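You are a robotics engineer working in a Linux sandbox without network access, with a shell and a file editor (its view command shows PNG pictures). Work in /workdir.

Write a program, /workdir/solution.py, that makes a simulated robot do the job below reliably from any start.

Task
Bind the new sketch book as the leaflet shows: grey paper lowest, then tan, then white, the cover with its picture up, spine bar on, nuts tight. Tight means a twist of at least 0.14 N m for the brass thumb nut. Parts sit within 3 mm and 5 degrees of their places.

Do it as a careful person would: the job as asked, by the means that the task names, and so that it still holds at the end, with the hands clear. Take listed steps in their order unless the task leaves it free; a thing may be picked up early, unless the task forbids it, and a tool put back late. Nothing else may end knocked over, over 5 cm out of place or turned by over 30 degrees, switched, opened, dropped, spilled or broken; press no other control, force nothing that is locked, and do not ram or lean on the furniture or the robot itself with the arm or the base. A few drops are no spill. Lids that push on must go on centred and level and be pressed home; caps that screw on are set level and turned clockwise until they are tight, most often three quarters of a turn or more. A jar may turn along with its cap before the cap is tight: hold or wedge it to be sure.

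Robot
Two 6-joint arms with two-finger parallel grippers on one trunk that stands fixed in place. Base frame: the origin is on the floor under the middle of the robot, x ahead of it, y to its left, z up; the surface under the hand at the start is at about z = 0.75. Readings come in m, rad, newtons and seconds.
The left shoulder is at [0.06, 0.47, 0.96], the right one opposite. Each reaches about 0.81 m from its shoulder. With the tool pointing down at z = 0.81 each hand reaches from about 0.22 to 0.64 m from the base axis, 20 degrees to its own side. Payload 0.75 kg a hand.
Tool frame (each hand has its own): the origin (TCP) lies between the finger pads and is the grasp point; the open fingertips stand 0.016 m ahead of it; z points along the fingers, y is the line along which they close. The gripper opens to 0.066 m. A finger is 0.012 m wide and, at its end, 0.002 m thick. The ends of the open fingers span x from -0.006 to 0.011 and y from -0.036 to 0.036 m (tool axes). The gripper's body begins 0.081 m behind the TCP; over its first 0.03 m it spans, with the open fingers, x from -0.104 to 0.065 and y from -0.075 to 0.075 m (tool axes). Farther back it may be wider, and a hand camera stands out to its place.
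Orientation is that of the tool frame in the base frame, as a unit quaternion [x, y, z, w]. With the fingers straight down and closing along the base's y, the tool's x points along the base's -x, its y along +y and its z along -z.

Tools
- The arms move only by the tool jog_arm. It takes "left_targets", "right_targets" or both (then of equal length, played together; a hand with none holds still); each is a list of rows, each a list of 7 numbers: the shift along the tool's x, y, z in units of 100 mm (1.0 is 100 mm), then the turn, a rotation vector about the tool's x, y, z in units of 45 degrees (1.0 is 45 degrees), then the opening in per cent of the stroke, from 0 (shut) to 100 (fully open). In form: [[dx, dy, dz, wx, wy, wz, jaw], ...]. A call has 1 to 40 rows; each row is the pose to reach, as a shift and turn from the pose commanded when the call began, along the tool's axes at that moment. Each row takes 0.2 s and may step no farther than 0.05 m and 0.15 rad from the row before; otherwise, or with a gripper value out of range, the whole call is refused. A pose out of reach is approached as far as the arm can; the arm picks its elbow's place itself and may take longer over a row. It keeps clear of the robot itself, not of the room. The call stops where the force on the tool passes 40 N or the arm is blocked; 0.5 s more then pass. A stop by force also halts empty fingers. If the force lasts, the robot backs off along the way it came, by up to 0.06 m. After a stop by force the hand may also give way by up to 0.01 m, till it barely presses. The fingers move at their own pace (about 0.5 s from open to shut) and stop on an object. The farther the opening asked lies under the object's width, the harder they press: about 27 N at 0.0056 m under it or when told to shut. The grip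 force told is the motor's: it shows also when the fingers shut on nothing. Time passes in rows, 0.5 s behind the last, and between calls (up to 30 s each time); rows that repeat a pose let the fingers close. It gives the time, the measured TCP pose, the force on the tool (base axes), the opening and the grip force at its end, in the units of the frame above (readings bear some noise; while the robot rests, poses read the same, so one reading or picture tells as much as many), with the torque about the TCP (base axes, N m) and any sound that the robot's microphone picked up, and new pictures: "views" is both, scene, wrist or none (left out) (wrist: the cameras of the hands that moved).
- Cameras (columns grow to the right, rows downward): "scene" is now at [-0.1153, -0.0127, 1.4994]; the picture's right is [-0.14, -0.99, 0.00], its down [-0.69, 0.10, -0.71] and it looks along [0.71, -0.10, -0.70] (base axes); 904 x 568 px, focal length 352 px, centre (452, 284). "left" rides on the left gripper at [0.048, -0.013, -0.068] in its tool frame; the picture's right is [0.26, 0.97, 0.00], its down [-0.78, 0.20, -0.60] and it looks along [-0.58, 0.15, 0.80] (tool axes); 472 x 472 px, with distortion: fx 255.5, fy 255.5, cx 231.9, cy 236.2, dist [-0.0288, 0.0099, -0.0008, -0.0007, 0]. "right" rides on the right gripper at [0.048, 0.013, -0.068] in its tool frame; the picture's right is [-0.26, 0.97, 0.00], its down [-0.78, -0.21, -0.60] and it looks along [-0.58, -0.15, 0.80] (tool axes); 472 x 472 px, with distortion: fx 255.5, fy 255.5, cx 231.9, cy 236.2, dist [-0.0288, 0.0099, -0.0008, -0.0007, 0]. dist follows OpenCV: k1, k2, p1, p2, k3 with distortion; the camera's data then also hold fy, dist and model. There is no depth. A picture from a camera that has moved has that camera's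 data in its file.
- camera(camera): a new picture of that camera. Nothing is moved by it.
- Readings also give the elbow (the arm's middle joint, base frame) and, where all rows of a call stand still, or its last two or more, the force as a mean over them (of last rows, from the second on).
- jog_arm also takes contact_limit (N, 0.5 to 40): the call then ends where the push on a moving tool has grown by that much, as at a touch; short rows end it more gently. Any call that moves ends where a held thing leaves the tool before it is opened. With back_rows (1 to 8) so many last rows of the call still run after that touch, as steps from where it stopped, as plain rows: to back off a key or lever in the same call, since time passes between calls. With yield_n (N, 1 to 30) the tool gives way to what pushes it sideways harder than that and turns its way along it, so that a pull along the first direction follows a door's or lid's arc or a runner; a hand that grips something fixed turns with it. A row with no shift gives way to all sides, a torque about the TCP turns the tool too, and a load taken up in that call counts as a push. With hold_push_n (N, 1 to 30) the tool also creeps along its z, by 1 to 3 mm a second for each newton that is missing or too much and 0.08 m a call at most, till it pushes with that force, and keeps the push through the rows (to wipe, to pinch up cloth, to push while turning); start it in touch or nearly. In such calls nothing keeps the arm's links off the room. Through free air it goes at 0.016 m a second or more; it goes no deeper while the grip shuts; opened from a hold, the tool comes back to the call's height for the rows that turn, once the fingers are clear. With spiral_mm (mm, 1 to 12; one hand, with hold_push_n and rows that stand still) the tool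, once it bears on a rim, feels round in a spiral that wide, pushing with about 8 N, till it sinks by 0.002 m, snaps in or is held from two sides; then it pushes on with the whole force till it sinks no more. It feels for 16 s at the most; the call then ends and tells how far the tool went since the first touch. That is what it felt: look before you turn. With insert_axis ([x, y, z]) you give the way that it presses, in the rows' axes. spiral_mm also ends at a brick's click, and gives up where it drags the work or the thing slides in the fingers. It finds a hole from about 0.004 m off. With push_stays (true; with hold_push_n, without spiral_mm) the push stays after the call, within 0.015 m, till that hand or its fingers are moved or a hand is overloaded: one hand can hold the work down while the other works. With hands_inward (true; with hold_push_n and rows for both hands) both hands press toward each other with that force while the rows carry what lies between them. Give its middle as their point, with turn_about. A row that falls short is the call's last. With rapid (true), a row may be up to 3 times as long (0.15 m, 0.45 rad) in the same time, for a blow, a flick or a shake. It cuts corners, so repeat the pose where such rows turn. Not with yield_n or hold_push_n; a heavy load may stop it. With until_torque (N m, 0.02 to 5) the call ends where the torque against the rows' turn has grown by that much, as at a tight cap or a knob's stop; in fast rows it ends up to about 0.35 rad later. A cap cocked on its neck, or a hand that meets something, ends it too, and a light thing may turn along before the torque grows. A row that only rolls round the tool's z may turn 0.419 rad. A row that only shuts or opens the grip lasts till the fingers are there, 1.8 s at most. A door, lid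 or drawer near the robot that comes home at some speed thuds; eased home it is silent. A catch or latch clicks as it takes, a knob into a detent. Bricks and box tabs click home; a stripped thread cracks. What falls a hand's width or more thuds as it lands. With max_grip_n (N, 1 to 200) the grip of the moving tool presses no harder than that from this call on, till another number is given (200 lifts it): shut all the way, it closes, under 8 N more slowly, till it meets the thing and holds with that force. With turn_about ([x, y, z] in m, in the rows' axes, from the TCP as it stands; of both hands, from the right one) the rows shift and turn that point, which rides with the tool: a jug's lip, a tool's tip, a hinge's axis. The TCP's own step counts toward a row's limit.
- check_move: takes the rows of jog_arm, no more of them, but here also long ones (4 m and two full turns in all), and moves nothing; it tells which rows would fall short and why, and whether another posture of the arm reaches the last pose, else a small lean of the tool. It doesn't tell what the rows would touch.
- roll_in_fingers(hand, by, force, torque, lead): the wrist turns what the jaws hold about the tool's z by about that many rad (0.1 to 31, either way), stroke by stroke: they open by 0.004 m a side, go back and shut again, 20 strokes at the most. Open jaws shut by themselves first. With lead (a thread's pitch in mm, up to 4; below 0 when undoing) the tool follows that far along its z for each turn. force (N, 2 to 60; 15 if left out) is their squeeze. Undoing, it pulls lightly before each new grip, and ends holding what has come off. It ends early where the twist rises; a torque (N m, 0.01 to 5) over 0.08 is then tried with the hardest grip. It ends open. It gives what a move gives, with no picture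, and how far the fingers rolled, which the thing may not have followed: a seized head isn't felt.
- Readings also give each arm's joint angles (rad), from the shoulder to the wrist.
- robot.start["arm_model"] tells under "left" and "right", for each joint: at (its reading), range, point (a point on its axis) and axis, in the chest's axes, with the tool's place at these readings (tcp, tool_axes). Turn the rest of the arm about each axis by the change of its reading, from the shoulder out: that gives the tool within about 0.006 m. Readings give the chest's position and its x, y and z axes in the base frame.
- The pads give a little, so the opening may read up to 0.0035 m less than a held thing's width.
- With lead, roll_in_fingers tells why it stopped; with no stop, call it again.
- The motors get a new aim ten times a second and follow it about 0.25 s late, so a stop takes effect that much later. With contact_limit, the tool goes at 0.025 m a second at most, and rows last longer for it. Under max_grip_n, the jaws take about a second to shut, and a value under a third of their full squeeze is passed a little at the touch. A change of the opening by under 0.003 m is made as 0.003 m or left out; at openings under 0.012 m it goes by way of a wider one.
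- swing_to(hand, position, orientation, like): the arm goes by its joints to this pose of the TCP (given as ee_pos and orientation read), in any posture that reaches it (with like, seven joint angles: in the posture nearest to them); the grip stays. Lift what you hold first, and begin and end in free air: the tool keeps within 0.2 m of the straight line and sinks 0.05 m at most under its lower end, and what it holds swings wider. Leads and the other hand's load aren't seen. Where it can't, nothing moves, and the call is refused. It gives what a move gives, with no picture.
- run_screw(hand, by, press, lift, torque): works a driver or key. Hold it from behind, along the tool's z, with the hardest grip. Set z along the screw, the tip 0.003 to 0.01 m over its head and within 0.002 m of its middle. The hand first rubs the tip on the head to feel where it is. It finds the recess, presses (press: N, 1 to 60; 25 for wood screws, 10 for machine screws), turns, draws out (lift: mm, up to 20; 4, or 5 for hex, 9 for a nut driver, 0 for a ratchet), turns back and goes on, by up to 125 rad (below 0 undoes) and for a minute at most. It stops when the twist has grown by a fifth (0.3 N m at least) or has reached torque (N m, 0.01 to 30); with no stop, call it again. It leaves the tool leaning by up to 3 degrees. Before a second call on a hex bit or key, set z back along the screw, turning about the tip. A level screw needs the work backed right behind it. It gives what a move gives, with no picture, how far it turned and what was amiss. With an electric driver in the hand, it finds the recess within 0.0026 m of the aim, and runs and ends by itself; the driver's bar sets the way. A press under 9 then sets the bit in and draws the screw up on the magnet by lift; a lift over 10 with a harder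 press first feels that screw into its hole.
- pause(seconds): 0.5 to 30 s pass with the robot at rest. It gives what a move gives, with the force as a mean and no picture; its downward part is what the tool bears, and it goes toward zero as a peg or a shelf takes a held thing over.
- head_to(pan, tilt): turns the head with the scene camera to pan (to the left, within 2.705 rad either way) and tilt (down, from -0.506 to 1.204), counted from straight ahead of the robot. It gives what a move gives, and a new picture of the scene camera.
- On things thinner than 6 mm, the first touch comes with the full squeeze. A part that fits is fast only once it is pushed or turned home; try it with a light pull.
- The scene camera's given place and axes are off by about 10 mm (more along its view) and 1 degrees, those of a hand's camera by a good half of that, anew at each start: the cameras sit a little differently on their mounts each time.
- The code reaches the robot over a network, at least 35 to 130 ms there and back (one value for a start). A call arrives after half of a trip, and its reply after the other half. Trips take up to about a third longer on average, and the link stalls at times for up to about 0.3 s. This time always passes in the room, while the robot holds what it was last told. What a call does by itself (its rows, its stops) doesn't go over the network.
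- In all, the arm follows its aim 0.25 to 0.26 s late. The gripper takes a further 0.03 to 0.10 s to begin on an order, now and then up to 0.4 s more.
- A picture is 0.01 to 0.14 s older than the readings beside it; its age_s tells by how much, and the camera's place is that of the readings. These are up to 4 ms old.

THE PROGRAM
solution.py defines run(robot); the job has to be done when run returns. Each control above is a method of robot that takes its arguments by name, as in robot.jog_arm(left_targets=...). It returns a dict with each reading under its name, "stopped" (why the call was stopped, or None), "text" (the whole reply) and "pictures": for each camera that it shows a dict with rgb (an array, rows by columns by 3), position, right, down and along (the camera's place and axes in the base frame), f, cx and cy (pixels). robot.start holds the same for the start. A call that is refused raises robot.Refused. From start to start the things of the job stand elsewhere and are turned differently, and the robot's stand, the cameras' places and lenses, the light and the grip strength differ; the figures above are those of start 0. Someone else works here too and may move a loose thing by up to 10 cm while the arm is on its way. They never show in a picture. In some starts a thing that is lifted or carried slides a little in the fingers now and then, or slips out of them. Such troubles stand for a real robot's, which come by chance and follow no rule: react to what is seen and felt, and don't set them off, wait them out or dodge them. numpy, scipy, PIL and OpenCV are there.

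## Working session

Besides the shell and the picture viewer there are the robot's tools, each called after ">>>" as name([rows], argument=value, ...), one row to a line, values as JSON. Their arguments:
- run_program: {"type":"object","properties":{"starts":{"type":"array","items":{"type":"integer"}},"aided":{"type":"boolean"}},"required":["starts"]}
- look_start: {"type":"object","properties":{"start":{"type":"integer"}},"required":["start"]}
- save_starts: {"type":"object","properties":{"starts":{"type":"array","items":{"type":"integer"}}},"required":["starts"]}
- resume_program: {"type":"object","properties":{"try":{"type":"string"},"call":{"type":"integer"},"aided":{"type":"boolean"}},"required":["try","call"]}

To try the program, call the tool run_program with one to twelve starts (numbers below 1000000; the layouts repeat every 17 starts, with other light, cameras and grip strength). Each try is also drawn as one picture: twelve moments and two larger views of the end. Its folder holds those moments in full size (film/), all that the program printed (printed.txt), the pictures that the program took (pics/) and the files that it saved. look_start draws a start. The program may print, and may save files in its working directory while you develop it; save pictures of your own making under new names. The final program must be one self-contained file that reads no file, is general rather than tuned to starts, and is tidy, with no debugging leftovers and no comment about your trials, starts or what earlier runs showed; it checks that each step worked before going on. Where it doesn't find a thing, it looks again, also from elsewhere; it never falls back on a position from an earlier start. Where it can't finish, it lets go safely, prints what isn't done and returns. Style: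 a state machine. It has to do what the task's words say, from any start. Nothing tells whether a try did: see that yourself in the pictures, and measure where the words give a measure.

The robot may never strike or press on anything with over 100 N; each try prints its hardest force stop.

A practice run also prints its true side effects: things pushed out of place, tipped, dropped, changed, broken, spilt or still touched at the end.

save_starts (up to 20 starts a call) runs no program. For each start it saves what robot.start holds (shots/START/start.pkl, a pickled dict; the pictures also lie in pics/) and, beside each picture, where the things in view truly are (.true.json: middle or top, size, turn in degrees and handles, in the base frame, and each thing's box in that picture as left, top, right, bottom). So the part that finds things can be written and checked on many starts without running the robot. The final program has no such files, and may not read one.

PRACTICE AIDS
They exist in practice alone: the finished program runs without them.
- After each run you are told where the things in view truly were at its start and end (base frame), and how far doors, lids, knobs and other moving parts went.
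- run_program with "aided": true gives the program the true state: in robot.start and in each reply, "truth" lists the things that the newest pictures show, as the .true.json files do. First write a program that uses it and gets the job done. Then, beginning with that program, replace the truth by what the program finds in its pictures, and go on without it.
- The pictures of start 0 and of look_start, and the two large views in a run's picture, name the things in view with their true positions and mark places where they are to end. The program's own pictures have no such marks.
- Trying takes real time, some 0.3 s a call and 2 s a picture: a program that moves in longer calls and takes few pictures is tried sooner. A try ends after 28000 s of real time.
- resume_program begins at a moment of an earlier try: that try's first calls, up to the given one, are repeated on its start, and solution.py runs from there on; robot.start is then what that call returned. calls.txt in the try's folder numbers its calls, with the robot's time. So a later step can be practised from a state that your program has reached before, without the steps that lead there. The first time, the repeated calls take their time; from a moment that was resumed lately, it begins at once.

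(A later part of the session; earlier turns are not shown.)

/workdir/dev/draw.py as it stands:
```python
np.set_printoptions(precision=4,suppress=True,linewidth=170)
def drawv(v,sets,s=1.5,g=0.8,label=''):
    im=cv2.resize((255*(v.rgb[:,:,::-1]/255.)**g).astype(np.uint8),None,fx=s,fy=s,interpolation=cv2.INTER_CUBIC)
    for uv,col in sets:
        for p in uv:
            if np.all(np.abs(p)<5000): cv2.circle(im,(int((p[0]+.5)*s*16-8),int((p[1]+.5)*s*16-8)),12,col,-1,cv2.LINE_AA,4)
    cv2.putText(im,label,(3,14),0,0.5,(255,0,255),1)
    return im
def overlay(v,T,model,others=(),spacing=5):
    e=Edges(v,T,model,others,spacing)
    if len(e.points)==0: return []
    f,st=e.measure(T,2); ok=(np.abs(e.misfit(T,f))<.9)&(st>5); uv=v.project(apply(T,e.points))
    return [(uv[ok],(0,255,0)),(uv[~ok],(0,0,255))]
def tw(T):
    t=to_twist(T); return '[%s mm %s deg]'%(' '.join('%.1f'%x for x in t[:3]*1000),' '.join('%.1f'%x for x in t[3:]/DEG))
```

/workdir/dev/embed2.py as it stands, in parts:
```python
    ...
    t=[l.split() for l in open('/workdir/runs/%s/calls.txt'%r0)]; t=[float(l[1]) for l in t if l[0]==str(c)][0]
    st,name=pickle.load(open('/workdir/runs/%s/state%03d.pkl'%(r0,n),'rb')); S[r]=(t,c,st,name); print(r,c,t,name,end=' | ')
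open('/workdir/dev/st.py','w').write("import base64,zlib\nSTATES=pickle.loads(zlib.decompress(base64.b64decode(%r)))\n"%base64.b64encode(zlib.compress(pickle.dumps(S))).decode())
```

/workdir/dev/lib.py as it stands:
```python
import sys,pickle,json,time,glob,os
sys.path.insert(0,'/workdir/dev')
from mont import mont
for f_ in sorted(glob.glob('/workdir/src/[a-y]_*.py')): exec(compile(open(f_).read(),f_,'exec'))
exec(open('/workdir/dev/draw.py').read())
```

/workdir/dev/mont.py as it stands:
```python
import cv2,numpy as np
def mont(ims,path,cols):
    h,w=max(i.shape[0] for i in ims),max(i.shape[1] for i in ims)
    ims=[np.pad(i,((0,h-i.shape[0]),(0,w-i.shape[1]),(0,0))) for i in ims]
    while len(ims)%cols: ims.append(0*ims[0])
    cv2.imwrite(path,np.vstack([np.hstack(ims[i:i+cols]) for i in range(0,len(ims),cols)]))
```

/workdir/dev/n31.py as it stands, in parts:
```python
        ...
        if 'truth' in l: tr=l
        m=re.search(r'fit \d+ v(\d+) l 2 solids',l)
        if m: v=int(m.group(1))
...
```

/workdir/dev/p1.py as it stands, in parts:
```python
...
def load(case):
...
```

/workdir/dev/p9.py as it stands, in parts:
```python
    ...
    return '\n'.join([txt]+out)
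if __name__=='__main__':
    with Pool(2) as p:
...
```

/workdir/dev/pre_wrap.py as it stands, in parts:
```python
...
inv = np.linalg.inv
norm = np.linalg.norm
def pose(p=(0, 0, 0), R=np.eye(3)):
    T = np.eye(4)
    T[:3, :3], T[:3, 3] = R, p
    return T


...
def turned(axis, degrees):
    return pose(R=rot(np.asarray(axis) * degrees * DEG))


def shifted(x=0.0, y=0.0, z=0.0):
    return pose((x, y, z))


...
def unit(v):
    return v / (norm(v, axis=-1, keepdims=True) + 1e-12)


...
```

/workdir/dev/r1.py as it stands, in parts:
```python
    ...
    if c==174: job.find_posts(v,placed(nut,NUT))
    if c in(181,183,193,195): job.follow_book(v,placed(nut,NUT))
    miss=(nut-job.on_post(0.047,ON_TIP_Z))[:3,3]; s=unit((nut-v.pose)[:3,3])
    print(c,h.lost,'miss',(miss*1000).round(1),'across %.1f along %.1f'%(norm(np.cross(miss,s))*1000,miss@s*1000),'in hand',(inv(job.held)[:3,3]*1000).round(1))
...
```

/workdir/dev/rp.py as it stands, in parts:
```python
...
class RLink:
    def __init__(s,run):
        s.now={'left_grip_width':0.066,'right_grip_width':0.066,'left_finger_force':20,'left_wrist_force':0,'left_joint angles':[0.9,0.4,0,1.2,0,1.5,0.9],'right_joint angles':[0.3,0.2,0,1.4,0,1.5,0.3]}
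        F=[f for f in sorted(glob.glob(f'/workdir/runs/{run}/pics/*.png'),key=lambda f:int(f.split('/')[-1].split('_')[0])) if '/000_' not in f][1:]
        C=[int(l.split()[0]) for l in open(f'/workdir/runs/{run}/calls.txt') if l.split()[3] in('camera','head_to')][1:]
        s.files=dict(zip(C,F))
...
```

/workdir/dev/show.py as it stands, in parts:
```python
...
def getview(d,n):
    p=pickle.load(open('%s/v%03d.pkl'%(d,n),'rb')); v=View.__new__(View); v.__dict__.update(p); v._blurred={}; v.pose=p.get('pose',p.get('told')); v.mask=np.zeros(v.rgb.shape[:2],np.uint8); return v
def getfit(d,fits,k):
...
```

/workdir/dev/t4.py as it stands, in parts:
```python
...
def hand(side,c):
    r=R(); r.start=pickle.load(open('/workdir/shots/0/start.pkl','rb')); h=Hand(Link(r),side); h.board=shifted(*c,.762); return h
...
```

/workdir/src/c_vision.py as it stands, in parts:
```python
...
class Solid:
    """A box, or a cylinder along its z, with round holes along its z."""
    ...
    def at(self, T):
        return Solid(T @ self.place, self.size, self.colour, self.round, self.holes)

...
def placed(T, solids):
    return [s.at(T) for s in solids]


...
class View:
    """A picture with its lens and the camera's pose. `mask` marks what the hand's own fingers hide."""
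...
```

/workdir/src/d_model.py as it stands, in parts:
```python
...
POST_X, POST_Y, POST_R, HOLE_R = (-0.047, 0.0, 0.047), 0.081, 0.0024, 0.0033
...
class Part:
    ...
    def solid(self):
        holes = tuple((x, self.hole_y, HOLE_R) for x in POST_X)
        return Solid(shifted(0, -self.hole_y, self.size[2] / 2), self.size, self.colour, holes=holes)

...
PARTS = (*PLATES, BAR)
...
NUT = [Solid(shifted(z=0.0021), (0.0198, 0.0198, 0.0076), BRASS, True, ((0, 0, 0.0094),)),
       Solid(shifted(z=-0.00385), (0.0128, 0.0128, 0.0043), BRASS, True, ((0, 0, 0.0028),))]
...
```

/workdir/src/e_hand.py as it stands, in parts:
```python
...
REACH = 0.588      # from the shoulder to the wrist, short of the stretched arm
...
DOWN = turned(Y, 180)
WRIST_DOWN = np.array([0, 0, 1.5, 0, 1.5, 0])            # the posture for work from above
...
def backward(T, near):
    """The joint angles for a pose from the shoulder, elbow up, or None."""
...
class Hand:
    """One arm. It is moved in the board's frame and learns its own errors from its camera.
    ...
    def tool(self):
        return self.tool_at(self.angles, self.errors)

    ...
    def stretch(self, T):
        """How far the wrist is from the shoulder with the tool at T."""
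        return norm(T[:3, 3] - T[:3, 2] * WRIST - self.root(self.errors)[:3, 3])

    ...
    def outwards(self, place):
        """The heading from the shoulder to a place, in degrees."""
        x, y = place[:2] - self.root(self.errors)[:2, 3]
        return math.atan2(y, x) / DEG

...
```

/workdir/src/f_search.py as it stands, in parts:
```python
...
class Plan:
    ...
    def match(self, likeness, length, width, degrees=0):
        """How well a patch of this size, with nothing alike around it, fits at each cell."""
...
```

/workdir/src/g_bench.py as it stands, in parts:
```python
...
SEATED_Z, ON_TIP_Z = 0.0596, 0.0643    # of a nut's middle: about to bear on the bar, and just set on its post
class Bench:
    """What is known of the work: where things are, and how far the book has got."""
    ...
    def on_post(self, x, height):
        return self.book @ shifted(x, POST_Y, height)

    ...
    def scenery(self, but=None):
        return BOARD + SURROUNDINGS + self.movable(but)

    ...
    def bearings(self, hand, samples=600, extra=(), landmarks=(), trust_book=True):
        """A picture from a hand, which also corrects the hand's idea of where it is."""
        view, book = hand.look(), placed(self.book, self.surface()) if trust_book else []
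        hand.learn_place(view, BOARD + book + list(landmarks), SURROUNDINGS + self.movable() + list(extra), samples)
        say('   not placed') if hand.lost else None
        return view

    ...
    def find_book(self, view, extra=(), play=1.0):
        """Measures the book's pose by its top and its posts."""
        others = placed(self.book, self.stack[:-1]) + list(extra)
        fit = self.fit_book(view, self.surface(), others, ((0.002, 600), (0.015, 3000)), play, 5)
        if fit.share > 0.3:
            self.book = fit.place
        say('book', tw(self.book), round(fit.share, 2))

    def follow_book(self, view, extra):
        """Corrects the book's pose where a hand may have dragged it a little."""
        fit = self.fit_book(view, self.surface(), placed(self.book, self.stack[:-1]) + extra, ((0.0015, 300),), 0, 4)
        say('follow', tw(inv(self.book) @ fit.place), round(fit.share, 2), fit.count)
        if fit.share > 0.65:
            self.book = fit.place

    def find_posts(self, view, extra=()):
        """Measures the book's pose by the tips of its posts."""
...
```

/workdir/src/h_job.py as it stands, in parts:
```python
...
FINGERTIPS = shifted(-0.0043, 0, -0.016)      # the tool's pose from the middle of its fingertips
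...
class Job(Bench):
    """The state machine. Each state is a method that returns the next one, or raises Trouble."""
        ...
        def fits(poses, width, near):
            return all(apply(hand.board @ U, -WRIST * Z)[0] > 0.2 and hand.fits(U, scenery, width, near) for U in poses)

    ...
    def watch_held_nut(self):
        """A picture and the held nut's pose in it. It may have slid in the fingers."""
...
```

View /workdir/v/a.png

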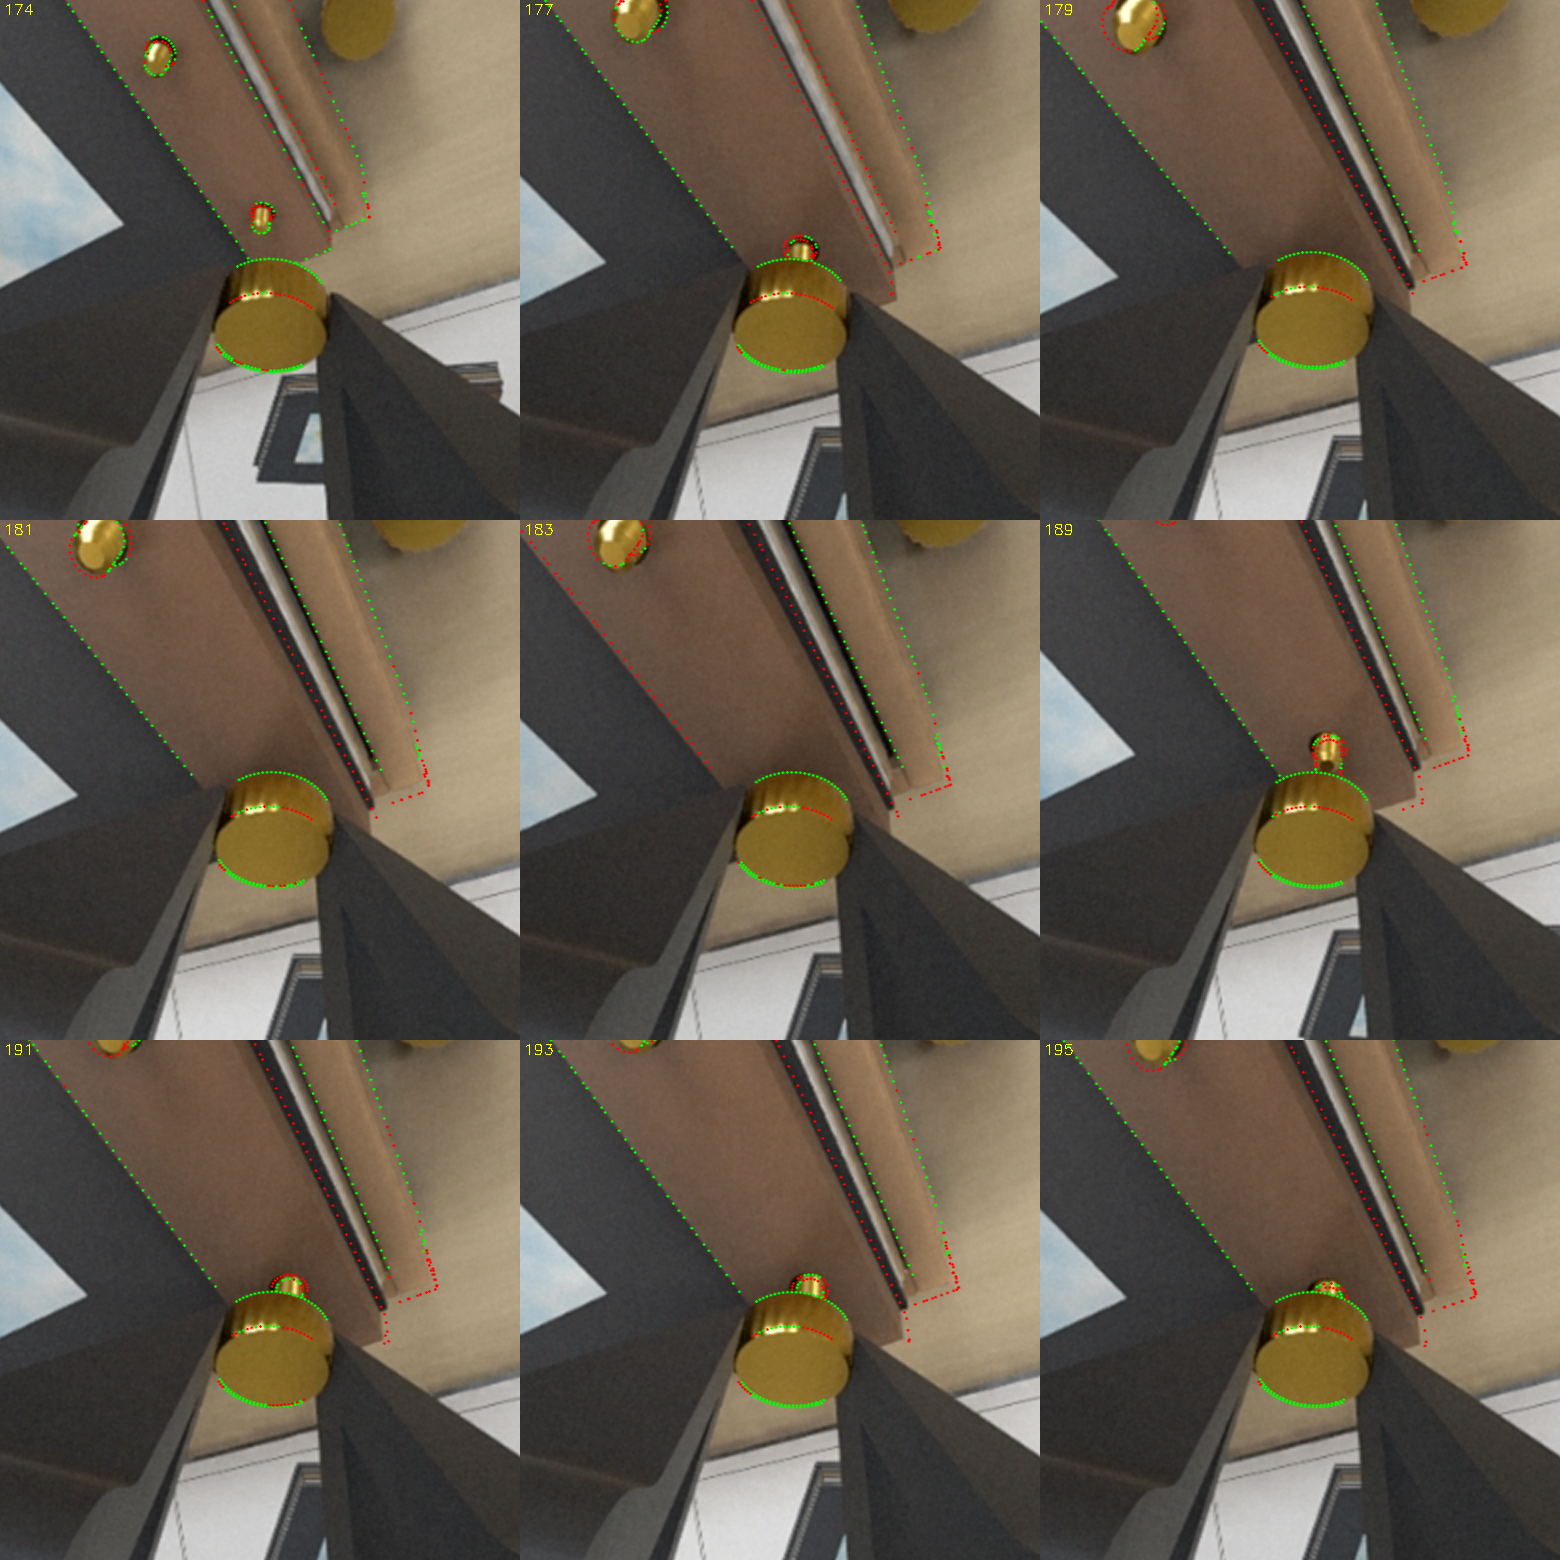

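```bash
cd /workdir; for r in $(ls runs | grep -E "^0[4-9]|^10" | cut -d_ -f1 | uniq); do n=$(ls -d runs/${r}_* | wc -l); if [ $n -ge 6 ]; then echo "$r n=$n: $(cat runs/${r}_*/printed.txt | grep -E "nut|Not done" | cut -c1-60 | sort | uniq -c | sort -rn | awk '{$1=$1};1' | head -7 | tr '\n' ';')"; fi; done | cut -c1-420
```

```text
042 n=6: 3 carry_nut: the left arm was stopped: stopped in row 5 (left;2 study_nut: a nut isn't where it was seen;1 take_nut: the nut isn't between the fingers;1 carry_nut: the left arm was stopped: stopped in row 6 (left;
043 n=12: 3 take_nut: the nut isn't where it was seen;2 study_nut: a nut isn't where it was seen;1 turn_nut: the nut on the post isn't between the fingers;1 turn_nut: the nut isn't seen on its post;1 tighten_nut: the nut on the post isn't between the fingers;1 study_nut: it isn't plain how a nut lies;1 carry_nut: the left arm was stopped: stopped in row 6 (left;
047 n=12: 3 take_nut: the nut isn't where it was seen;2 turn_nut: the nut isn't seen on its post;2 tighten_nut: the nut isn't seen on its post;1 turn_nut: the nut on the post isn't between the fingers;1 seat_nut: the nut doesn't go onto its post;1 right_nut: the left hand can't reach [-0.095 0.243 0.03 ];1 right_nut: the left arm was stopped: stopped in row 4 (left;
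048 n=12: 
050 n=12: 21 study_nut: a nut isn't where it was seen;20 study_nut: the hand has no room to look at a nut;5 find_nuts: no loose nut is found;4 rake_nut: the hand has no room to take a nut;2 study_nut: it isn't plain how a nut lies;2 Not done: 1 of the nuts aren't tight.;1 turn_nut: the nut on the post isn't between the fingers;
052 n=12: 2 tighten_nut: the nut on the post isn't between the fingers;2 study_nut: a nut isn't where it was seen;1 seat_nut: the nut doesn't go onto its post;1 Not done: the front cover isn't on, the spine bar isn't on,;
053 n=6: 
056 n=6: 
057 n=12: 4 study_nut: a nut isn't where it was seen;3 take_nut: the nut isn't where it was seen;1 right_nut: the left arm was stopped: stopped in row 7 (left;
058 n=12: 15 study_nut: a nut isn't where it was seen;6 take_nut: the nut isn't where it was seen;6 right_nut: the left arm was stopped: stopped in row 3 (left;5 right_nut: the left arm was stopped: stopped in row 4 (left;2 Not done: the front cover isn't on, the spine bar isn't on,;1 turn_nut: the nut isn't seen on its post;1 tighten_nut: the nut on the post isn't between the fingers;
064 n=12: 1 study_nut: a nut isn't where it was seen;1 seat_nut: the nut isn't seen in the fingers;1 seat_nut: the nut doesn't go onto its post;1 carry_nut: the left arm was stopped: stopped in row 5 (left;
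066 n=12: 1 Not done: the front cover isn't on, the spine bar isn't on,;
068 n=12: 
069 n=12: 4 study_nut: a nut isn't where it was seen;1 tighten_nut: the nut on the post isn't between the fingers;1 carry_nut: the left arm was stopped: stopped in row 7 (left;1 Not done: the white paper isn't on, the front cover isn't on;1 Not done: the grey paper isn't on, the tan paper isn't on, t;1 Not done: the front cover isn't on, the spine bar isn't on,;
070 n=6: 
071 n=12: 
107 n=12: 23 study_nut: a nut isn't where it was seen;23 rake_nut: the hand has no room to take a nut;4 study_nut: the hand has no room to look at a nut;2 right_nut: the left arm was stopped: stopped in row 6 (left;1 turn_nut: the nut isn't seen on its post;1 take_nut: the left arm was stopped: stopped in row 4 (left h;1 seat_nut: the nut doesn't go onto its post;
```

```bash
cd /workdir; ls shots | tr '\n' ' '; python - <<'E'
import json,glob,os
for s in range(17):
    fs=glob.glob(f'shots/{s}/pics/*scene*.true.json')+glob.glob(f'shots/{s}/*scene*.true.json')
    if not fs: continue
    t=json.load(open(fs[0])); t=t if isinstance(t,list) else t.get('things',t)
    b=[x for x in t if x['name'].startswith('bind')][0]; o=(b['centre'][0]-0.09,b['centre'][1]+0.035)
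    print(s,'(%.3f,%.3f)'%o,[(round(x['centre'][0]-o[0],3),round(x['centre'][1]-o[1],3),round(x['centre'][2]-0.762,3)) for x in t if x['name'].startswith('brass')])
E
```

```text
0 1 10 11 12 13 14 15 16 2 3 4 5 6 7 8 9 0 (0.475,-0.045) [(0.068, 0.271, 0.007), (0.027, 0.121, 0.007), (-0.158, 0.314, 0.007)]
1 (0.425,-0.045) [(-0.038, 0.274, 0.007), (-0.142, 0.269, 0.007), (0.088, 0.141, 0.007)]
2 (0.525,0.005) [(0.035, 0.347, -0.006), (0.139, 0.222, 0.007), (-0.117, 0.147, 0.007)]
3 (0.475,0.055) [(-0.125, 0.279, 0.007), (-0.133, 0.163, 0.007), (-0.164, 0.256, 0.007)]Traceback (most recent call last):
  File "<stdin>", line 6, in <module>
IndexError: list index out of range
```

```bash
cd /workdir; python - <<'E'
import json,glob,os
for s in range(17):
    fs=glob.glob(f'shots/{s}/**/*.true.json',recursive=True)
    t=[x for f in fs for x in (lambda j: j if isinstance(j,list) else j.get('things',j))(json.load(open(f)))]
    b=[x for x in t if x['name'].startswith('back')]
    if not b: print(s,'none'); continue
    o=b[0]['centre'][:2]
    print(s,'(%.3f,%.3f)'%tuple(o),b[0]['yaw'],sorted({(round(x['centre'][0]-o[0],3),round(x['centre'][1]-o[1],3)) for x in t if x['name'].startswith('brass')}))
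E
```

```text
0 (0.475,-0.045) -90.0 [(-0.158, 0.314), (0.027, 0.121), (0.068, 0.271)]
1 (0.425,-0.045) -90.0 [(-0.142, 0.269), (-0.038, 0.274), (0.088, 0.141)]
2 (0.525,0.005) -90.0 [(-0.117, 0.147), (0.035, 0.347), (0.139, 0.222)]
3 (0.475,0.055) -90.0 [(-0.164, 0.256), (-0.133, 0.163), (-0.125, 0.279)]
4 (0.475,0.005) -90.0 [(-0.179, 0.122), (-0.016, 0.347), (0.077, 0.376)]
5 (0.475,0.055) -90.0 [(-0.154, 0.351), (-0.012, 0.381), (0.16, 0.257)]
6 (0.425,-0.095) -90.0 [(-0.126, 0.12), (-0.052, 0.218), (-0.003, 0.388)]
7 (0.475,0.055) -90.0 [(-0.141, 0.298), (-0.135, 0.232), (-0.12, 0.12)]
8 (0.475,0.005) -90.0 [(-0.141, 0.077), (-0.059, 0.309), (0.106, 0.271)]
9 (0.425,-0.045) -90.0 [(-0.09, 0.103), (0.094, 0.303), (0.104, 0.076)]
10 (0.425,0.005) -90.0 [(-0.094, 0.31), (0.065, 0.359), (0.132, 0.272)]
11 (0.425,0.055) -90.0 [(-0.072, 0.304), (0.031, 0.303), (0.072, 0.137)]
12 (0.475,0.055) -90.0 [(-0.167, 0.122), (0.037, 0.223), (0.053, 0.297)]
13 (0.475,0.055) -90.0 [(0.021, 0.22), (0.08, 0.135), (0.116, 0.053)]
14 (0.475,0.055) -90.0 [(-0.184, 0.249), (0.101, 0.103), (0.157, 0.248)]
15 (0.425,-0.095) -90.0 [(-0.154, 0.121), (-0.026, 0.288), (0.123, 0.287)]
16 (0.425,0.005) -90.0 [(-0.103, 0.264), (-0.039, 0.258), (0.119, 0.101)]
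```

```bash
cd /workdir; cat > dev/fm.py <<'E'
# feasibility maps
exec(open('/workdir/dev/lib.py').read())
def say(*a): pass
class FakeLink:
    now={'left_grip_width':0.066,'right_grip_width':0.066,'left_joint angles':[0.9,0.4,0,1.2,0,1.5,0.9],'right_joint angles':[0.3,0.2,0,1.4,0,1.5,0.3]}
def mk(origin,nuts=(0.047,0.0)):
    job=Job.__new__(Job); Bench.__init__(job); job.link=FakeLink(); job.left,job.right=Hand(job.link,'left'),Hand(job.link,'right')
    job.troubles=0; job.held=None; job.strokes=Counter(); job.rack={}
    for part in PARTS: job.stack.append(part.solid.at(shifted(0,POST_Y,job.stack_z)))
    for h in (job.left,job.right): h.board=shifted(*origin,0.762)
    job.heights={x:SEATED_Z for x in nuts}
    return job
BOARDS=[(0.475,-0.045),(0.525,0.005),(0.425,-0.095),(0.475,0.055),(0.475,0.005),(0.425,-0.045),(0.425,0.005),(0.425,0.055)]
E
cat > dev/fm1.py <<'E'
exec(open('/workdir/dev/fm.py').read())
# least lean with which shut fingertips reach a point, either hand
def least(job,hand,p):
    obs=job.scenery()
    for pitch in range(0,71,5):
        for turn in sorted(range(-90,91,15),key=abs):
            for roll in range(-150,181,30):
                T=pose(p)@turned(Z,hand.outwards(p)+turn)@turned(Y,-pitch)@turned(Z,roll)@DOWN@FINGERTIPS
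                if hand.stretch(T)<REACH and hand.fits(T,obs,0): return pitch
    return None
xs=(0.088,0.10,0.115,0.13,0.143)
for o in BOARDS[int(sys.argv[1]):int(sys.argv[2])]:
    job=mk(o); print(o)
    for y in (0.13,0.09,0.05,0.01,-0.03,-0.07):
        print('%6.2f'%y,'  |  '.join(' '.join('%4s'%least(job,h,np.array([x,y,0.006])) for x in xs) for h in (job.left,job.right)),flush=True)
E
(time python dev/fm1.py 0 2 > /tmp/a.txt) 2>&1 | grep real & python dev/fm1.py 2 4 > /tmp/b.txt; wait; cat /tmp/a.txt /tmp/b.txt
```

```text
real	0m31.869s
(0.475, -0.045)
  0.13   15   15   20   25   25  |  None None None None None
  0.09 None   25   25   30   35  |  None None None None None
  0.05 None None None   50 None  |  None None None None None
  0.01 None None None None None  |  None None None None None
 -0.03 None None None None None  |  None   20   20   25   30
 -0.07 None None None None None  |    20   10   15   20   20
(0.525, 0.005)
  0.13   15   20   25   30   30  |  None None None None None
  0.09 None   35   30   35   40  |  None None None None None
  0.05 None None None None None  |  None None None None None
  0.01 None None None None None  |  None None None None None
 -0.03 None None None None None  |  None None None None None
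 -0.07 None None None None None  |  None None   35   40   45
(0.425, -0.095)
  0.13   10   15   20   20   25  |  None None None None None
  0.09 None   25   25   30   30  |  None   30   25   25   30
  0.05 None None   40   40 None  |  None   15   15   20   20
  0.01 None None None None None  |    25    5   10   10   15
 -0.03 None None None None None  |    15    0    0    5   10
 -0.07 None None None None None  |     5    0    0    5   10
(0.475, 0.055)
  0.13    0    0    5   10   10  |  None None None None None
  0.09   25    5   10   15   15  |  None None None None None
  0.05 None   15   15   20   25  |  None None None None None
  0.01 None   20   25   30 None  |  None None None None None
 -0.03 None None None None None  |  None None None None None
 -0.07 None None None None None  |    50   30   35   35   40
```

```bash
cd /workdir; for r in 057 058 064 066 069; do d=$(ls -d runs/${r}_* | head -1); echo $d $(ls $d | grep -c "^v[0-9]") $(ls $d | grep -c "^state") $(cat runs/${r}_*/log.txt | grep -c "== seat_nut") $(cat runs/${r}_*/log.txt | grep -c " pull "); done; d=$(ls -d runs/069_* | head -2 | tail -1); grep -n -A22 "== seat_nut" $d/log.txt | head -34 | cut -c1-150; df -h /workdir | tail -1
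```

```text
runs/057_start59 139 95 36 0
runs/058_start81 0 0 0 0
runs/064_start100 123 90 37 13
runs/066_start105 121 90 33 3
runs/069_start117 0 0 0 0
/dev/vda        252G   26G   56G  32% /cat: 'runs/058_*/log.txt': No such file or directory
cat: 'runs/058_*/log.txt': No such file or directory
cat: 'runs/069_*/log.txt': No such file or directory
cat: 'runs/069_*/log.txt': No such file or directory
grep: runs/069_start118/log.txt: No such file or directory
```

```bash
cd /workdir; d=$(ls -d runs/064_* | head -2 | tail -1); grep -n -A30 "== seat_nut" $d/log.txt | head -34 | cut -c1-150; cat runs/06[46]_*/log.txt | grep " pull " | cut -c1-130
```

```text
385:[224 270s] == seat_nut
386-    fit 238 v77 l 11 solids share 0.61 n 66 cost 1.0 moved [-0.0 -0.7 1.3 | 0.0 -0.1 0.2]
387-    fit 239 v77 l 2 solids share 0.60 n 61 cost 0.5 moved [-0.0 0.0 0.7 | 0.0 -0.0 0.0]
388-[225 270s]    slid [-0.0 0.0 0.7 | 0.0 0.0 -0.0] 0.6
389-    fit 240 v77 l 3 solids share 0.70 n 46 cost 0.7 moved [0.5 -0.5 0.0 | 0.0 -0.0 0.2]
390-[225 270s] posts [0.4 -0.4 0.0 | 0.0 0.0 0.7] 0.7
391-    fit 241 v78 l 11 solids share 0.43 n 88 cost 2.5 moved [1.2 0.0 0.4 | 0.1 0.1 -0.1]
392-    fit 242 v78 l 2 solids share 0.60 n 58 cost 0.1 moved [-0.5 -0.3 -0.1 | -0.0 -0.0 0.0]
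393-[228 273s]    slid [-0.5 -0.3 -0.1 | -0.0 -0.0 -0.0] 0.6
394-[228 273s] nut-post [ 0.3 -2.3 10.6] aim 8.0 [3.1, -1.3, 2.8] across 6.6 along -8.6
395-    fit 243 v79 l 11 solids share 0.52 n 100 cost 2.2 moved [0.4 -0.8 0.8 | 0.1 0.0 -0.0]
396-    fit 244 v79 l 2 solids share 0.63 n 64 cost 0.3 moved [0.5 0.2 0.4 | 0.0 -0.0 0.0]
397-[230 274s]    slid [0.5 0.2 0.4 | -0.0 0.0 0.0] 0.63
398-[230 274s] nut-post [ 0.1 -0.   5.7] aim 8.0 [2.9, -3.2, 3.6] across 2.9 along -4.9
399-    fit 245 v80 l 11 solids share 0.82 n 89 cost 1.4 moved [0.7 0.2 -0.3 | -0.1 -0.0 0.1]
400-    fit 246 v80 l 2 solids share 0.56 n 57 cost 0.3 moved [-0.6 0.4 -0.3 | 0.0 -0.0 -0.0]
401-[232 275s]    slid [-0.6 0.4 -0.3 | -0.0 -0.0 0.0] 0.56
402-[232 275s] nut-post [0.7 0.6 0.9] aim -2.0 [2.6, -2.7, 10.4] across 1.1 along -0.6
403-[234 278s] == turn_nut
404-    fit 247 v81 l 7 solids share 0.68 n 104 cost 10.0 moved [-0.2 0.2 -2.3 | 0.3 0.1 -0.3]
405-    fit 248 v81 l 3 solids share 0.60 n 18 cost 0.0 moved [0.0 0.0 0.0 | -0.0 -0.0 0.0]
406-    fit 249 v81 l 3 solids share 0.60 n 18 cost 0.0 moved [0.0 0.0 0.0 | -0.0 -0.0 0.0]
407-[236 280s] book [0.4 -0.4 -0.0 | 0.0 0.0 0.7] 0.6
408-    fit 250 v81 l 2 solids share 0.77 n 152 cost 0.8 moved [0.7 -0.6 -1.3 | -0.0 -0.0 0.0]
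409-[236 280s]   post [0.7 -0.6 -1.3 | 0.0 0.0 0.0] 0.77 True
410-[236 280s] nut on post [47.6 80.1 64.3] 0
411-[239 283s]    low tip [ 0.5  0.7 62.2] lean 0.1 j6 -2.69 w 30.2 0.0 F [2.2, -2.4, 3.2] Tz -0.02
412-[241 285s]    shut tip [-0.2  0.1 61.9] lean 0.0 j6 -2.69 w 19.7 17.6 F [-2.4, 2.9, 6.1] Tz -0.04
413-[242 289s]    turned 5.38 firm 0 height 63.6 tip [-0.7  0.2 60.8] lean 0.2 j6 2.70 w 19.7 17.6 F [2.3, -1.9, 4.7] Tz 0.03
414-[244 291s] == turn_nut
415-    fit 251 v82 l 7 solids share 0.86 n 147 cost 12.4 moved [-0.3 -0.9 -1.5 | 0.1 0.2 -0.3]
--
575:[339 436s] == seat_nut
576-    fit 343 v97 l 12 solids share 0.54 n 142 cost 5.8 moved [1.7 -0.4 -1.8 | 0.5 0.2 0.0]
[425 592s] pull [-1.0 0.4 -0.6 | -0.2 -0.2 -0.1] 0.95 rise -0.6 gap 6.1
[430 595s] pull [-0.4 0.2 1.1 | 0.1 0.0 -0.1] 0.95 rise 1.1 gap 2.0
[439 601s] pull [0.4 0.9 0.1 | 0.5 -0.2 -0.1] 0.89 rise 0.1 gap 6.7
[442 602s] pull [0.7 -0.2 2.9 | -0.0 -0.3 -0.2] 1.0 rise 2.9 gap 4.4
[445 604s] pull [-0.0 -0.2 2.0 | -0.0 -0.2 0.2] 1.0 rise 2.0 gap 2.5
[454 609s] pull [0.9 0.7 0.1 | 0.2 -0.2 -0.2] 1.0 rise 0.1 gap 2.0
[198 243s] pull [-0.4 1.2 1.8 | 0.9 -0.5 0.4] 0.76 rise 1.8 gap 4.8
[201 244s] pull [-0.9 0.5 2.4 | 1.0 -0.4 0.4] 0.72 rise 2.4 gap 7.4
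[480 655s] pull [-2.2 1.0 1.4 | -0.3 0.2 -0.1] 0.83 rise 1.4 gap 3.3
[483 656s] pull [-2.5 1.4 0.3 | -0.4 0.4 -0.0] 0.78 rise 0.3 gap 6.8
[217 286s] pull [-0.5 0.3 1.3 | 0.7 -0.1 -0.8] 0.76 rise 1.3 gap 4.1
[518 722s] pull [-1.6 0.3 0.9 | -0.4 -0.7 -0.7] 0.88 rise 0.9 gap 3.3
[521 723s] pull [-1.4 -0.0 1.2 | -0.1 -0.5 -0.8] 0.76 rise 1.2 gap 6.8
[194 258s] pull [0.8 1.1 6.6 | 2.5 0.6 0.0] 0.8 rise 6.6 gap 4.6 hand 7.4
[205 272s] pull [1.1 -0.2 2.1 | -1.6 0.1 0.4] 0.76 rise 2.1 gap 13.3 hand 13.3
[216 280s] pull [0.5 -0.5 2.6 | -0.7 0.2 0.2] 0.71 rise 2.6 gap 9.0 hand 7.0
```

```bash
cd /workdir; cat > dev/r2.py <<'E'
exec(open('/workdir/dev/fm.py').read())
import re
class VLink(FakeLink):
    def __init__(s): s.now=dict(FakeLink.now,left_finger_force=20,left_wrist_force=0)
    def goto(s,f,hand,width=0.0188):
        d=pickle.load(open(f,'rb')); s.d=d; q0=hand.angles
        q=backward(inv(hand.shoulder)@d['pose']@inv(hand.seat),WRIST_DOWN)
        hand.doubt[hand.JOINTS,hand.JOINTS]+=np.diag(np.minimum(np.abs(q-q0),0.1)*0.02*(not s.first))**2; s.first=False
        q=q*hand.signs; s.now['left_joint angles']=[q[0],q[1],0,*q[2:]]; s.now['left_grip_width']=width
    def view(s,cam):
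        v=View.__new__(View); v.__dict__.update(s.d); v.mask=np.zeros(v.rgb.shape[:2],np.uint8); v._blurred={}; return v
def seatings(run):
    out=[];cur=None;v=None
    for l in open(run+'/log.txt'):
        m=re.match(r'\[(\d+) .*\] == (\w+)',l)
        if m:
            if cur: cur['next']=m[2]; out.append(cur); cur=None
            if m[2]=='seat_nut': cur=dict(run=run,call=int(m[1]),seq=[])
        elif cur:
            m=re.match(r'    fit \d+ v(\d+)',l)
            if m: v=int(m[1])
            elif '] posts' in l: cur['seq'].append(('over',v,l))
            elif 'nut-post' in l: cur['seq'].append(('hover' if 'aim 8' in l else 'press',v,l))
            elif '] pull' in l: cur['seq'].append(('pull',v,l))
    return out
def load(c):
    s,name=pickle.load(open('%s/state%03d.pkl'%(c['run'],c['call']),'rb'))
    job=mk((0,0)); job.link=VLink(); job.link.first=True
    job.book,job.rack,job.held=s['book'],s['rack'],s['held']; job.stack=[Solid(*t) for t in s['stack']]; job.__dict__.update(s['extra'])
    for h in(job.left,job.right): h.__dict__.update(s['hands'][h.side]); h.link=job.link
    return job
def metric(job,v,nut):
    miss=(nut-job.on_post(job.post,ON_TIP_Z))[:3,3]; s=unit((nut-v.pose)[:3,3])
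    return miss,math.hypot(norm(np.cross(miss,s)),miss@s/2)
def step(job,kind,touched,npress,variant):
    h=job.left
    if variant==1 and touched:
        nut=placed(h.tool@inv(job.held),NUT); e,d,lost=h.errors.copy(),h.doubt.copy(),h.lost
        v=job.bearings(h,400,nut,trust_book=False); job.find_book(v,nut,play=0); h.errors,h.doubt,h.lost=e,d,lost
    v,nut=job.watch_held_nut()
    if kind=='over': job.find_posts(v,placed(nut,NUT))
    if variant==0 and kind=='press' and npress>0: job.follow_book(v,placed(nut,NUT))
    return metric(job,v,nut)
def replay(c,variant):
    job=load(c); touched=False; npress=0; res=[]
    for kind,n,l in c['seq']:
        job.link.goto('%s/v%03d.pkl'%(c['run'],n),job.left)
        if kind=='pull': res.append('PULL'); continue
        if kind=='hover': npress=0
        touched|=kind=='press'
        try: miss,m=step(job,kind,touched,npress,variant)
        except Trouble: res.append('X'); continue
        if kind=='press': npress+=1; res.append('%.1f(z%.0f,b%.1f)'%(m*1000,miss[2]*1000,job.book[1,3]*1000))
    return ' '.join(res)
if __name__=='__main__':
    C=[c for r in sorted(glob.glob('/workdir/runs/06[46]_*')) for c in seatings(r)]
    for c in C[int(sys.argv[1])::2]:
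        if sum(k=='press' for k,_,_ in c['seq'])>1:
            print(c['run'][-8:],c['call'],c['next'][:4],replay(c,0),'\n                   ',replay(c,1),flush=True)
E
python dev/r2.py 0 > /tmp/a.txt 2>&1 & python dev/r2.py 1 > /tmp/b.txt 2>&1; wait; cat /tmp/a.txt /tmp/b.txt | cut -c1-260
```

```text
Traceback (most recent call last):
  File "/workdir/dev/r2.py", line 59, in <module>
    print(c['run'][-8:],c['call'],c['next'][:4],replay(c,0),'\n                   ',replay(c,1),flush=True)
                                                ~~~~~~^^^^^
  File "/workdir/dev/r2.py", line 47, in replay
    job.link.goto('%s/v%03d.pkl'%(c['run'],n),job.left)
    ~~~~~~~~~~~~~^^^^^^^^^^^^^^^^^^^^^^^^^^^^^^^^^^^^^^
  File "/workdir/dev/r2.py", line 8, in goto
    hand.doubt[hand.JOINTS,hand.JOINTS]+=np.diag(np.minimum(np.abs(q-q0),0.1)*0.02*(not s.first))**2; s.first=False
                                                                   ~^~~
TypeError: unsupported operand type(s) for -: 'NoneType' and 'float'
Traceback (most recent call last):
  File "/workdir/dev/r2.py", line 59, in <module>
    print(c['run'][-8:],c['call'],c['next'][:4],replay(c,0),'\n                   ',replay(c,1),flush=True)
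                                                ~~~~~~^^^^^
  File "/workdir/dev/r2.py", line 47, in replay
    job.link.goto('%s/v%03d.pkl'%(c['run'],n),job.left)
    ~~~~~~~~~~~~~^^^^^^^^^^^^^^^^^^^^^^^^^^^^^^^^^^^^^^
  File "/workdir/dev/r2.py", line 8, in goto
    hand.doubt[hand.JOINTS,hand.JOINTS]+=np.diag(np.minimum(np.abs(q-q0),0.1)*0.02*(not s.first))**2; s.first=False
                                                                   ~^~~
TypeError: unsupported operand type(s) for -: 'NoneType' and 'float'
```

```bash
cd /workdir; python - <<'E'
s=open('dev/r2.py').read()
s=s.replace("""d=pickle.load(open(f,'rb')); s.d=d;""","""j=json.load(open(f[:-3]+'json')); j['rgb']=cv2.imread(f)[:,:,::-1].copy(); d=s.d=View(j).__dict__;""")
s=s.replace("""job.link.goto('%s/v%03d.pkl'%(c['run'],n),job.left)""","""job.link.goto(files(c['run'])[n-1],job.left)""")
s=s.replace("def load(c):","""def files(run): return [f for f in sorted(glob.glob(run+'/pics/*.png'),key=lambda f:int(f.split('/')[-1].split('_')[0])) if '/000_' not in f][1:]
def load(c):""")
open('dev/r2.py','w').write(s)
E
python dev/r2.py 0 > /tmp/a.txt 2>&1 & python dev/r2.py 1 > /tmp/b.txt 2>&1; wait; cat /tmp/a.txt /tmp/b.txt | cut -c1-260
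```

```text
start100 198 turn 3.6(z4,b-1.4) 1.1(z-0,b-1.4) 
                    3.5(z4,b-1.2) 1.1(z0,b-1.8)
start102 400 turn 1.8(z1,b-0.1) 1.8(z0,b-0.1) 1.7(z0,b-0.1) 
                    1.4(z1,b-0.7) 1.3(z0,b-0.8) 1.2(z0,b-0.8)
start103 484 turn 1.7(z1,b2.3) 1.7(z1,b2.3) 
                    2.8(z1,b3.5) 1.3(z1,b1.8)
start108 191 turn 2.1(z0,b-1.0) 1.3(z1,b-1.0) 1.9(z1,b-3.4) PULL 3.6(z4,b-3.4) PULL 2.3(z3,b-3.4) 
                    2.3(z2,b-2.4) 1.9(z2,b-3.4) 2.0(z1,b-3.6) PULL 3.1(z3,b-2.8) PULL 1.3(z2,b-2.2)
start103 413 reco 3.3(z4,b2.3) 3.5(z4,b2.2) PULL 2.1(z1,b2.2) PULL 2.6(z1,b2.2) 1.7(z2,b0.9) 1.6(z1,b0.9) PULL PULL PULL 1.6(z2,b0.9) 1.6(z2,b1.1) 1.6(z2,b1.1) PULL 4.4(z2,b1.1) 
                    3.3(z4,b2.2) 3.5(z4,b2.2) PULL 1.7(z1,b1.7) PULL 1.7(z1,b1.1) 1.7(z1,b0.9) 1.6(z1,b0.9) PULL PULL PULL 1.6(z2,b1.2) 1.5(z1,b1.3) 1.5(z2,b1.3) PULL 4.3(z2,b2.3)
start104 190 turn 4.4(z4,b-0.1) PULL PULL 4.0(z1,b-0.1) 1.0(z1,b0.0) 
                    3.8(z2,b0.5) PULL PULL 4.0(z-0,b0.6) 0.8(z0,b-1.6)
start104 468 turn 5.2(z2,b0.6) 5.7(z1,b0.7) PULL PULL 0.8(z-0,b0.7) 
                    5.3(z2,b0.9) 5.7(z1,b0.9) PULL PULL 0.9(z-0,b0.4)
_start94 477 turn 5.3(z8,b2.3) 1.7(z0,b2.3) 
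                    5.3(z8,b1.6) 1.1(z0,b1.5)
_start98 201 reco 4.6(z6,b-2.3) PULL 1.2(z2,b-2.3) 
                    4.6(z6,b-2.3) PULL 1.7(z3,b-2.6)
_start98 506 turn 2.7(z3,b0.4) 3.5(z4,b1.2) 3.3(z2,b1.2) PULL PULL 2.2(z3,b1.2) 
                    2.8(z3,b1.3) 3.4(z4,b1.2) 3.3(z2,b1.2) PULL PULL 2.3(z3,b1.3)
start105 181 turn 3.0(z5,b-5.5) 2.8(z4,b-5.5) 2.8(z4,b-5.5) PULL 2.1(z4,b-5.5) 1.9(z3,b-5.5) 
                    3.3(z5,b-5.8) 2.7(z5,b-6.0) 3.2(z5,b-6.0) PULL 3.4(z5,b-6.5) 3.0(z5,b-6.4)
start107 405 turn 2.2(z2,b2.1) 2.3(z2,b2.1) 
                    0.8(z1,b0.2) 0.9(z2,b0.0)
start108 338 turn 1.5(z1,b-0.6) 1.7(z-1,b-0.6) 0.4(z0,b-1.8) 
                    1.5(z2,b-1.1) 1.0(z2,b-1.7) 1.0(z2,b-1.9)
start113 275 turn 4.5(z6,b-4.0) 0.9(z1,b-4.0) 
                    4.6(z7,b-4.3) 0.9(z1,b-3.8)
```

```bash
cd /workdir; python - <<'E'
s=open('dev/r1.py').read()
s=s.replace("    v,nut=job.watch_held_nut()\n","""    if c>=179:
        nut=placed(h.tool@inv(job.held),NUT); e,d,lost=h.errors.copy(),h.doubt.copy(),h.lost
        v=job.bearings(h,400,nut,trust_book=False); job.find_book(v,nut,play=0)
        if sys.argv[1]=='1': h.errors,h.doubt,h.lost=e,d,lost
    v,nut=job.watch_held_nut()
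""").replace("    if c in(181,183,193,195): job.follow_book(v,placed(nut,NUT))\n","")
open('dev/r3.py','w').write(s)
E
python dev/r3.py 2 | grep -v slid | tail -18; python dev/r3.py 1 | grep -v slid | tail -18
```

```text
161 0 [[-0.151, 0.319, -0.001]]
    posts [-0.1 -0.0 0.0 mm 0.0 0.0 0.0 deg] 0.58
174 0 miss [-16.6  15.9  51.2] across 20.2 along -52.4 in hand [ 4.6 -0.3 12.7]
177 0 miss [-1.5 -0.   7.6] across 4.5 along -6.3 in hand [ 5.  -0.2 12.3]
    book [-0.1 -1.1 0.0 mm 0.0 0.0 0.0 deg] 0.5
179 0 miss [-2.   1.7  0.6] across 1.5 along -2.2 in hand [ 6.4 -0.6 12.5]
    book [-0.1 -1.3 0.0 mm 0.0 0.0 0.0 deg] 0.72
181 0 miss [-1.2  1.6  0.7] across 1.1 along -1.8 in hand [ 6.1 -0.4 12.4]
    book [-0.1 -1.6 0.0 mm -0.0 0.0 0.0 deg] 0.61
183 0 miss [-1.   1.4  0.3] across 1.2 along -1.2 in hand [ 6.5 -0.7 12.4]
    book [-0.1 -0.9 -0.0 mm -0.0 0.0 0.0 deg] 0.52
189 0 miss [-0.3 -1.1 11. ] across 7.9 along -7.8 in hand [ 6.5 -0.7 12.6]
    book [-0.1 -0.9 -0.0 mm -0.0 -0.0 0.0 deg] 0.56
191 0 miss [-0.2 -1.8  2.9] across 3.1 along -1.5 in hand [ 6.6 -0.8 12.7]
    book [-0.1 -1.0 -0.0 mm -0.0 0.0 0.0 deg] 0.55
193 0 miss [ 0.9 -2.2  2.6] across 3.5 along -0.5 in hand [ 6.2 -0.4 13. ]
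    book [-0.1 -1.0 -0.0 mm -0.0 0.0 0.0 deg] 0.54
195 0 miss [-0.5 -1.   2.7] across 2.3 along -1.9 in hand [ 6.4 -0.6 13. ]
161 0 [[-0.151, 0.319, -0.001]]
    posts [-0.1 -0.0 0.0 mm 0.0 0.0 0.0 deg] 0.58
174 0 miss [-16.6  15.9  51.2] across 20.2 along -52.4 in hand [ 4.6 -0.3 12.7]
177 0 miss [-1.5 -0.   7.6] across 4.5 along -6.3 in hand [ 5.  -0.2 12.3]
    book [-0.1 -1.1 0.0 mm 0.0 0.0 0.0 deg] 0.5
179 0 miss [-2.   1.9  0.7] across 1.5 along -2.4 in hand [ 6.5 -0.4 12.3]
    book [-0.1 -1.3 0.0 mm 0.0 -0.0 0.0 deg] 0.71
181 0 miss [-1.2  1.6  0.7] across 1.1 along -1.8 in hand [ 6.1 -0.3 12.4]
    book [-0.1 -1.6 0.0 mm 0.0 -0.0 0.0 deg] 0.61
183 0 miss [-0.9  1.4  0.2] across 1.2 along -1.1 in hand [ 6.3 -0.5 12.4]
    book [-0.1 -0.9 0.0 mm -0.0 0.0 0.0 deg] 0.52
189 0 miss [-0.2 -1.1 10.9] across 7.9 along -7.6 in hand [ 6.2 -0.4 12.4]
    book [-0.1 -1.0 0.0 mm 0.0 0.0 0.0 deg] 0.56
191 0 miss [-0.1 -1.8  2.8] across 3.0 along -1.4 in hand [ 6.2 -0.5 12.5]
    book [-0.1 -0.9 0.0 mm 0.0 0.0 0.0 deg] 0.53
193 0 miss [ 0.2 -2.1  2.5] across 3.2 along -0.9 in hand [ 6.2 -0.3 12.5]
    book [-0.1 -0.9 0.0 mm 0.0 0.0 0.0 deg] 0.53
195 0 miss [-0.7 -1.   2.5] across 2.1 along -1.9 in hand [ 6.1 -0.2 12.6]
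```

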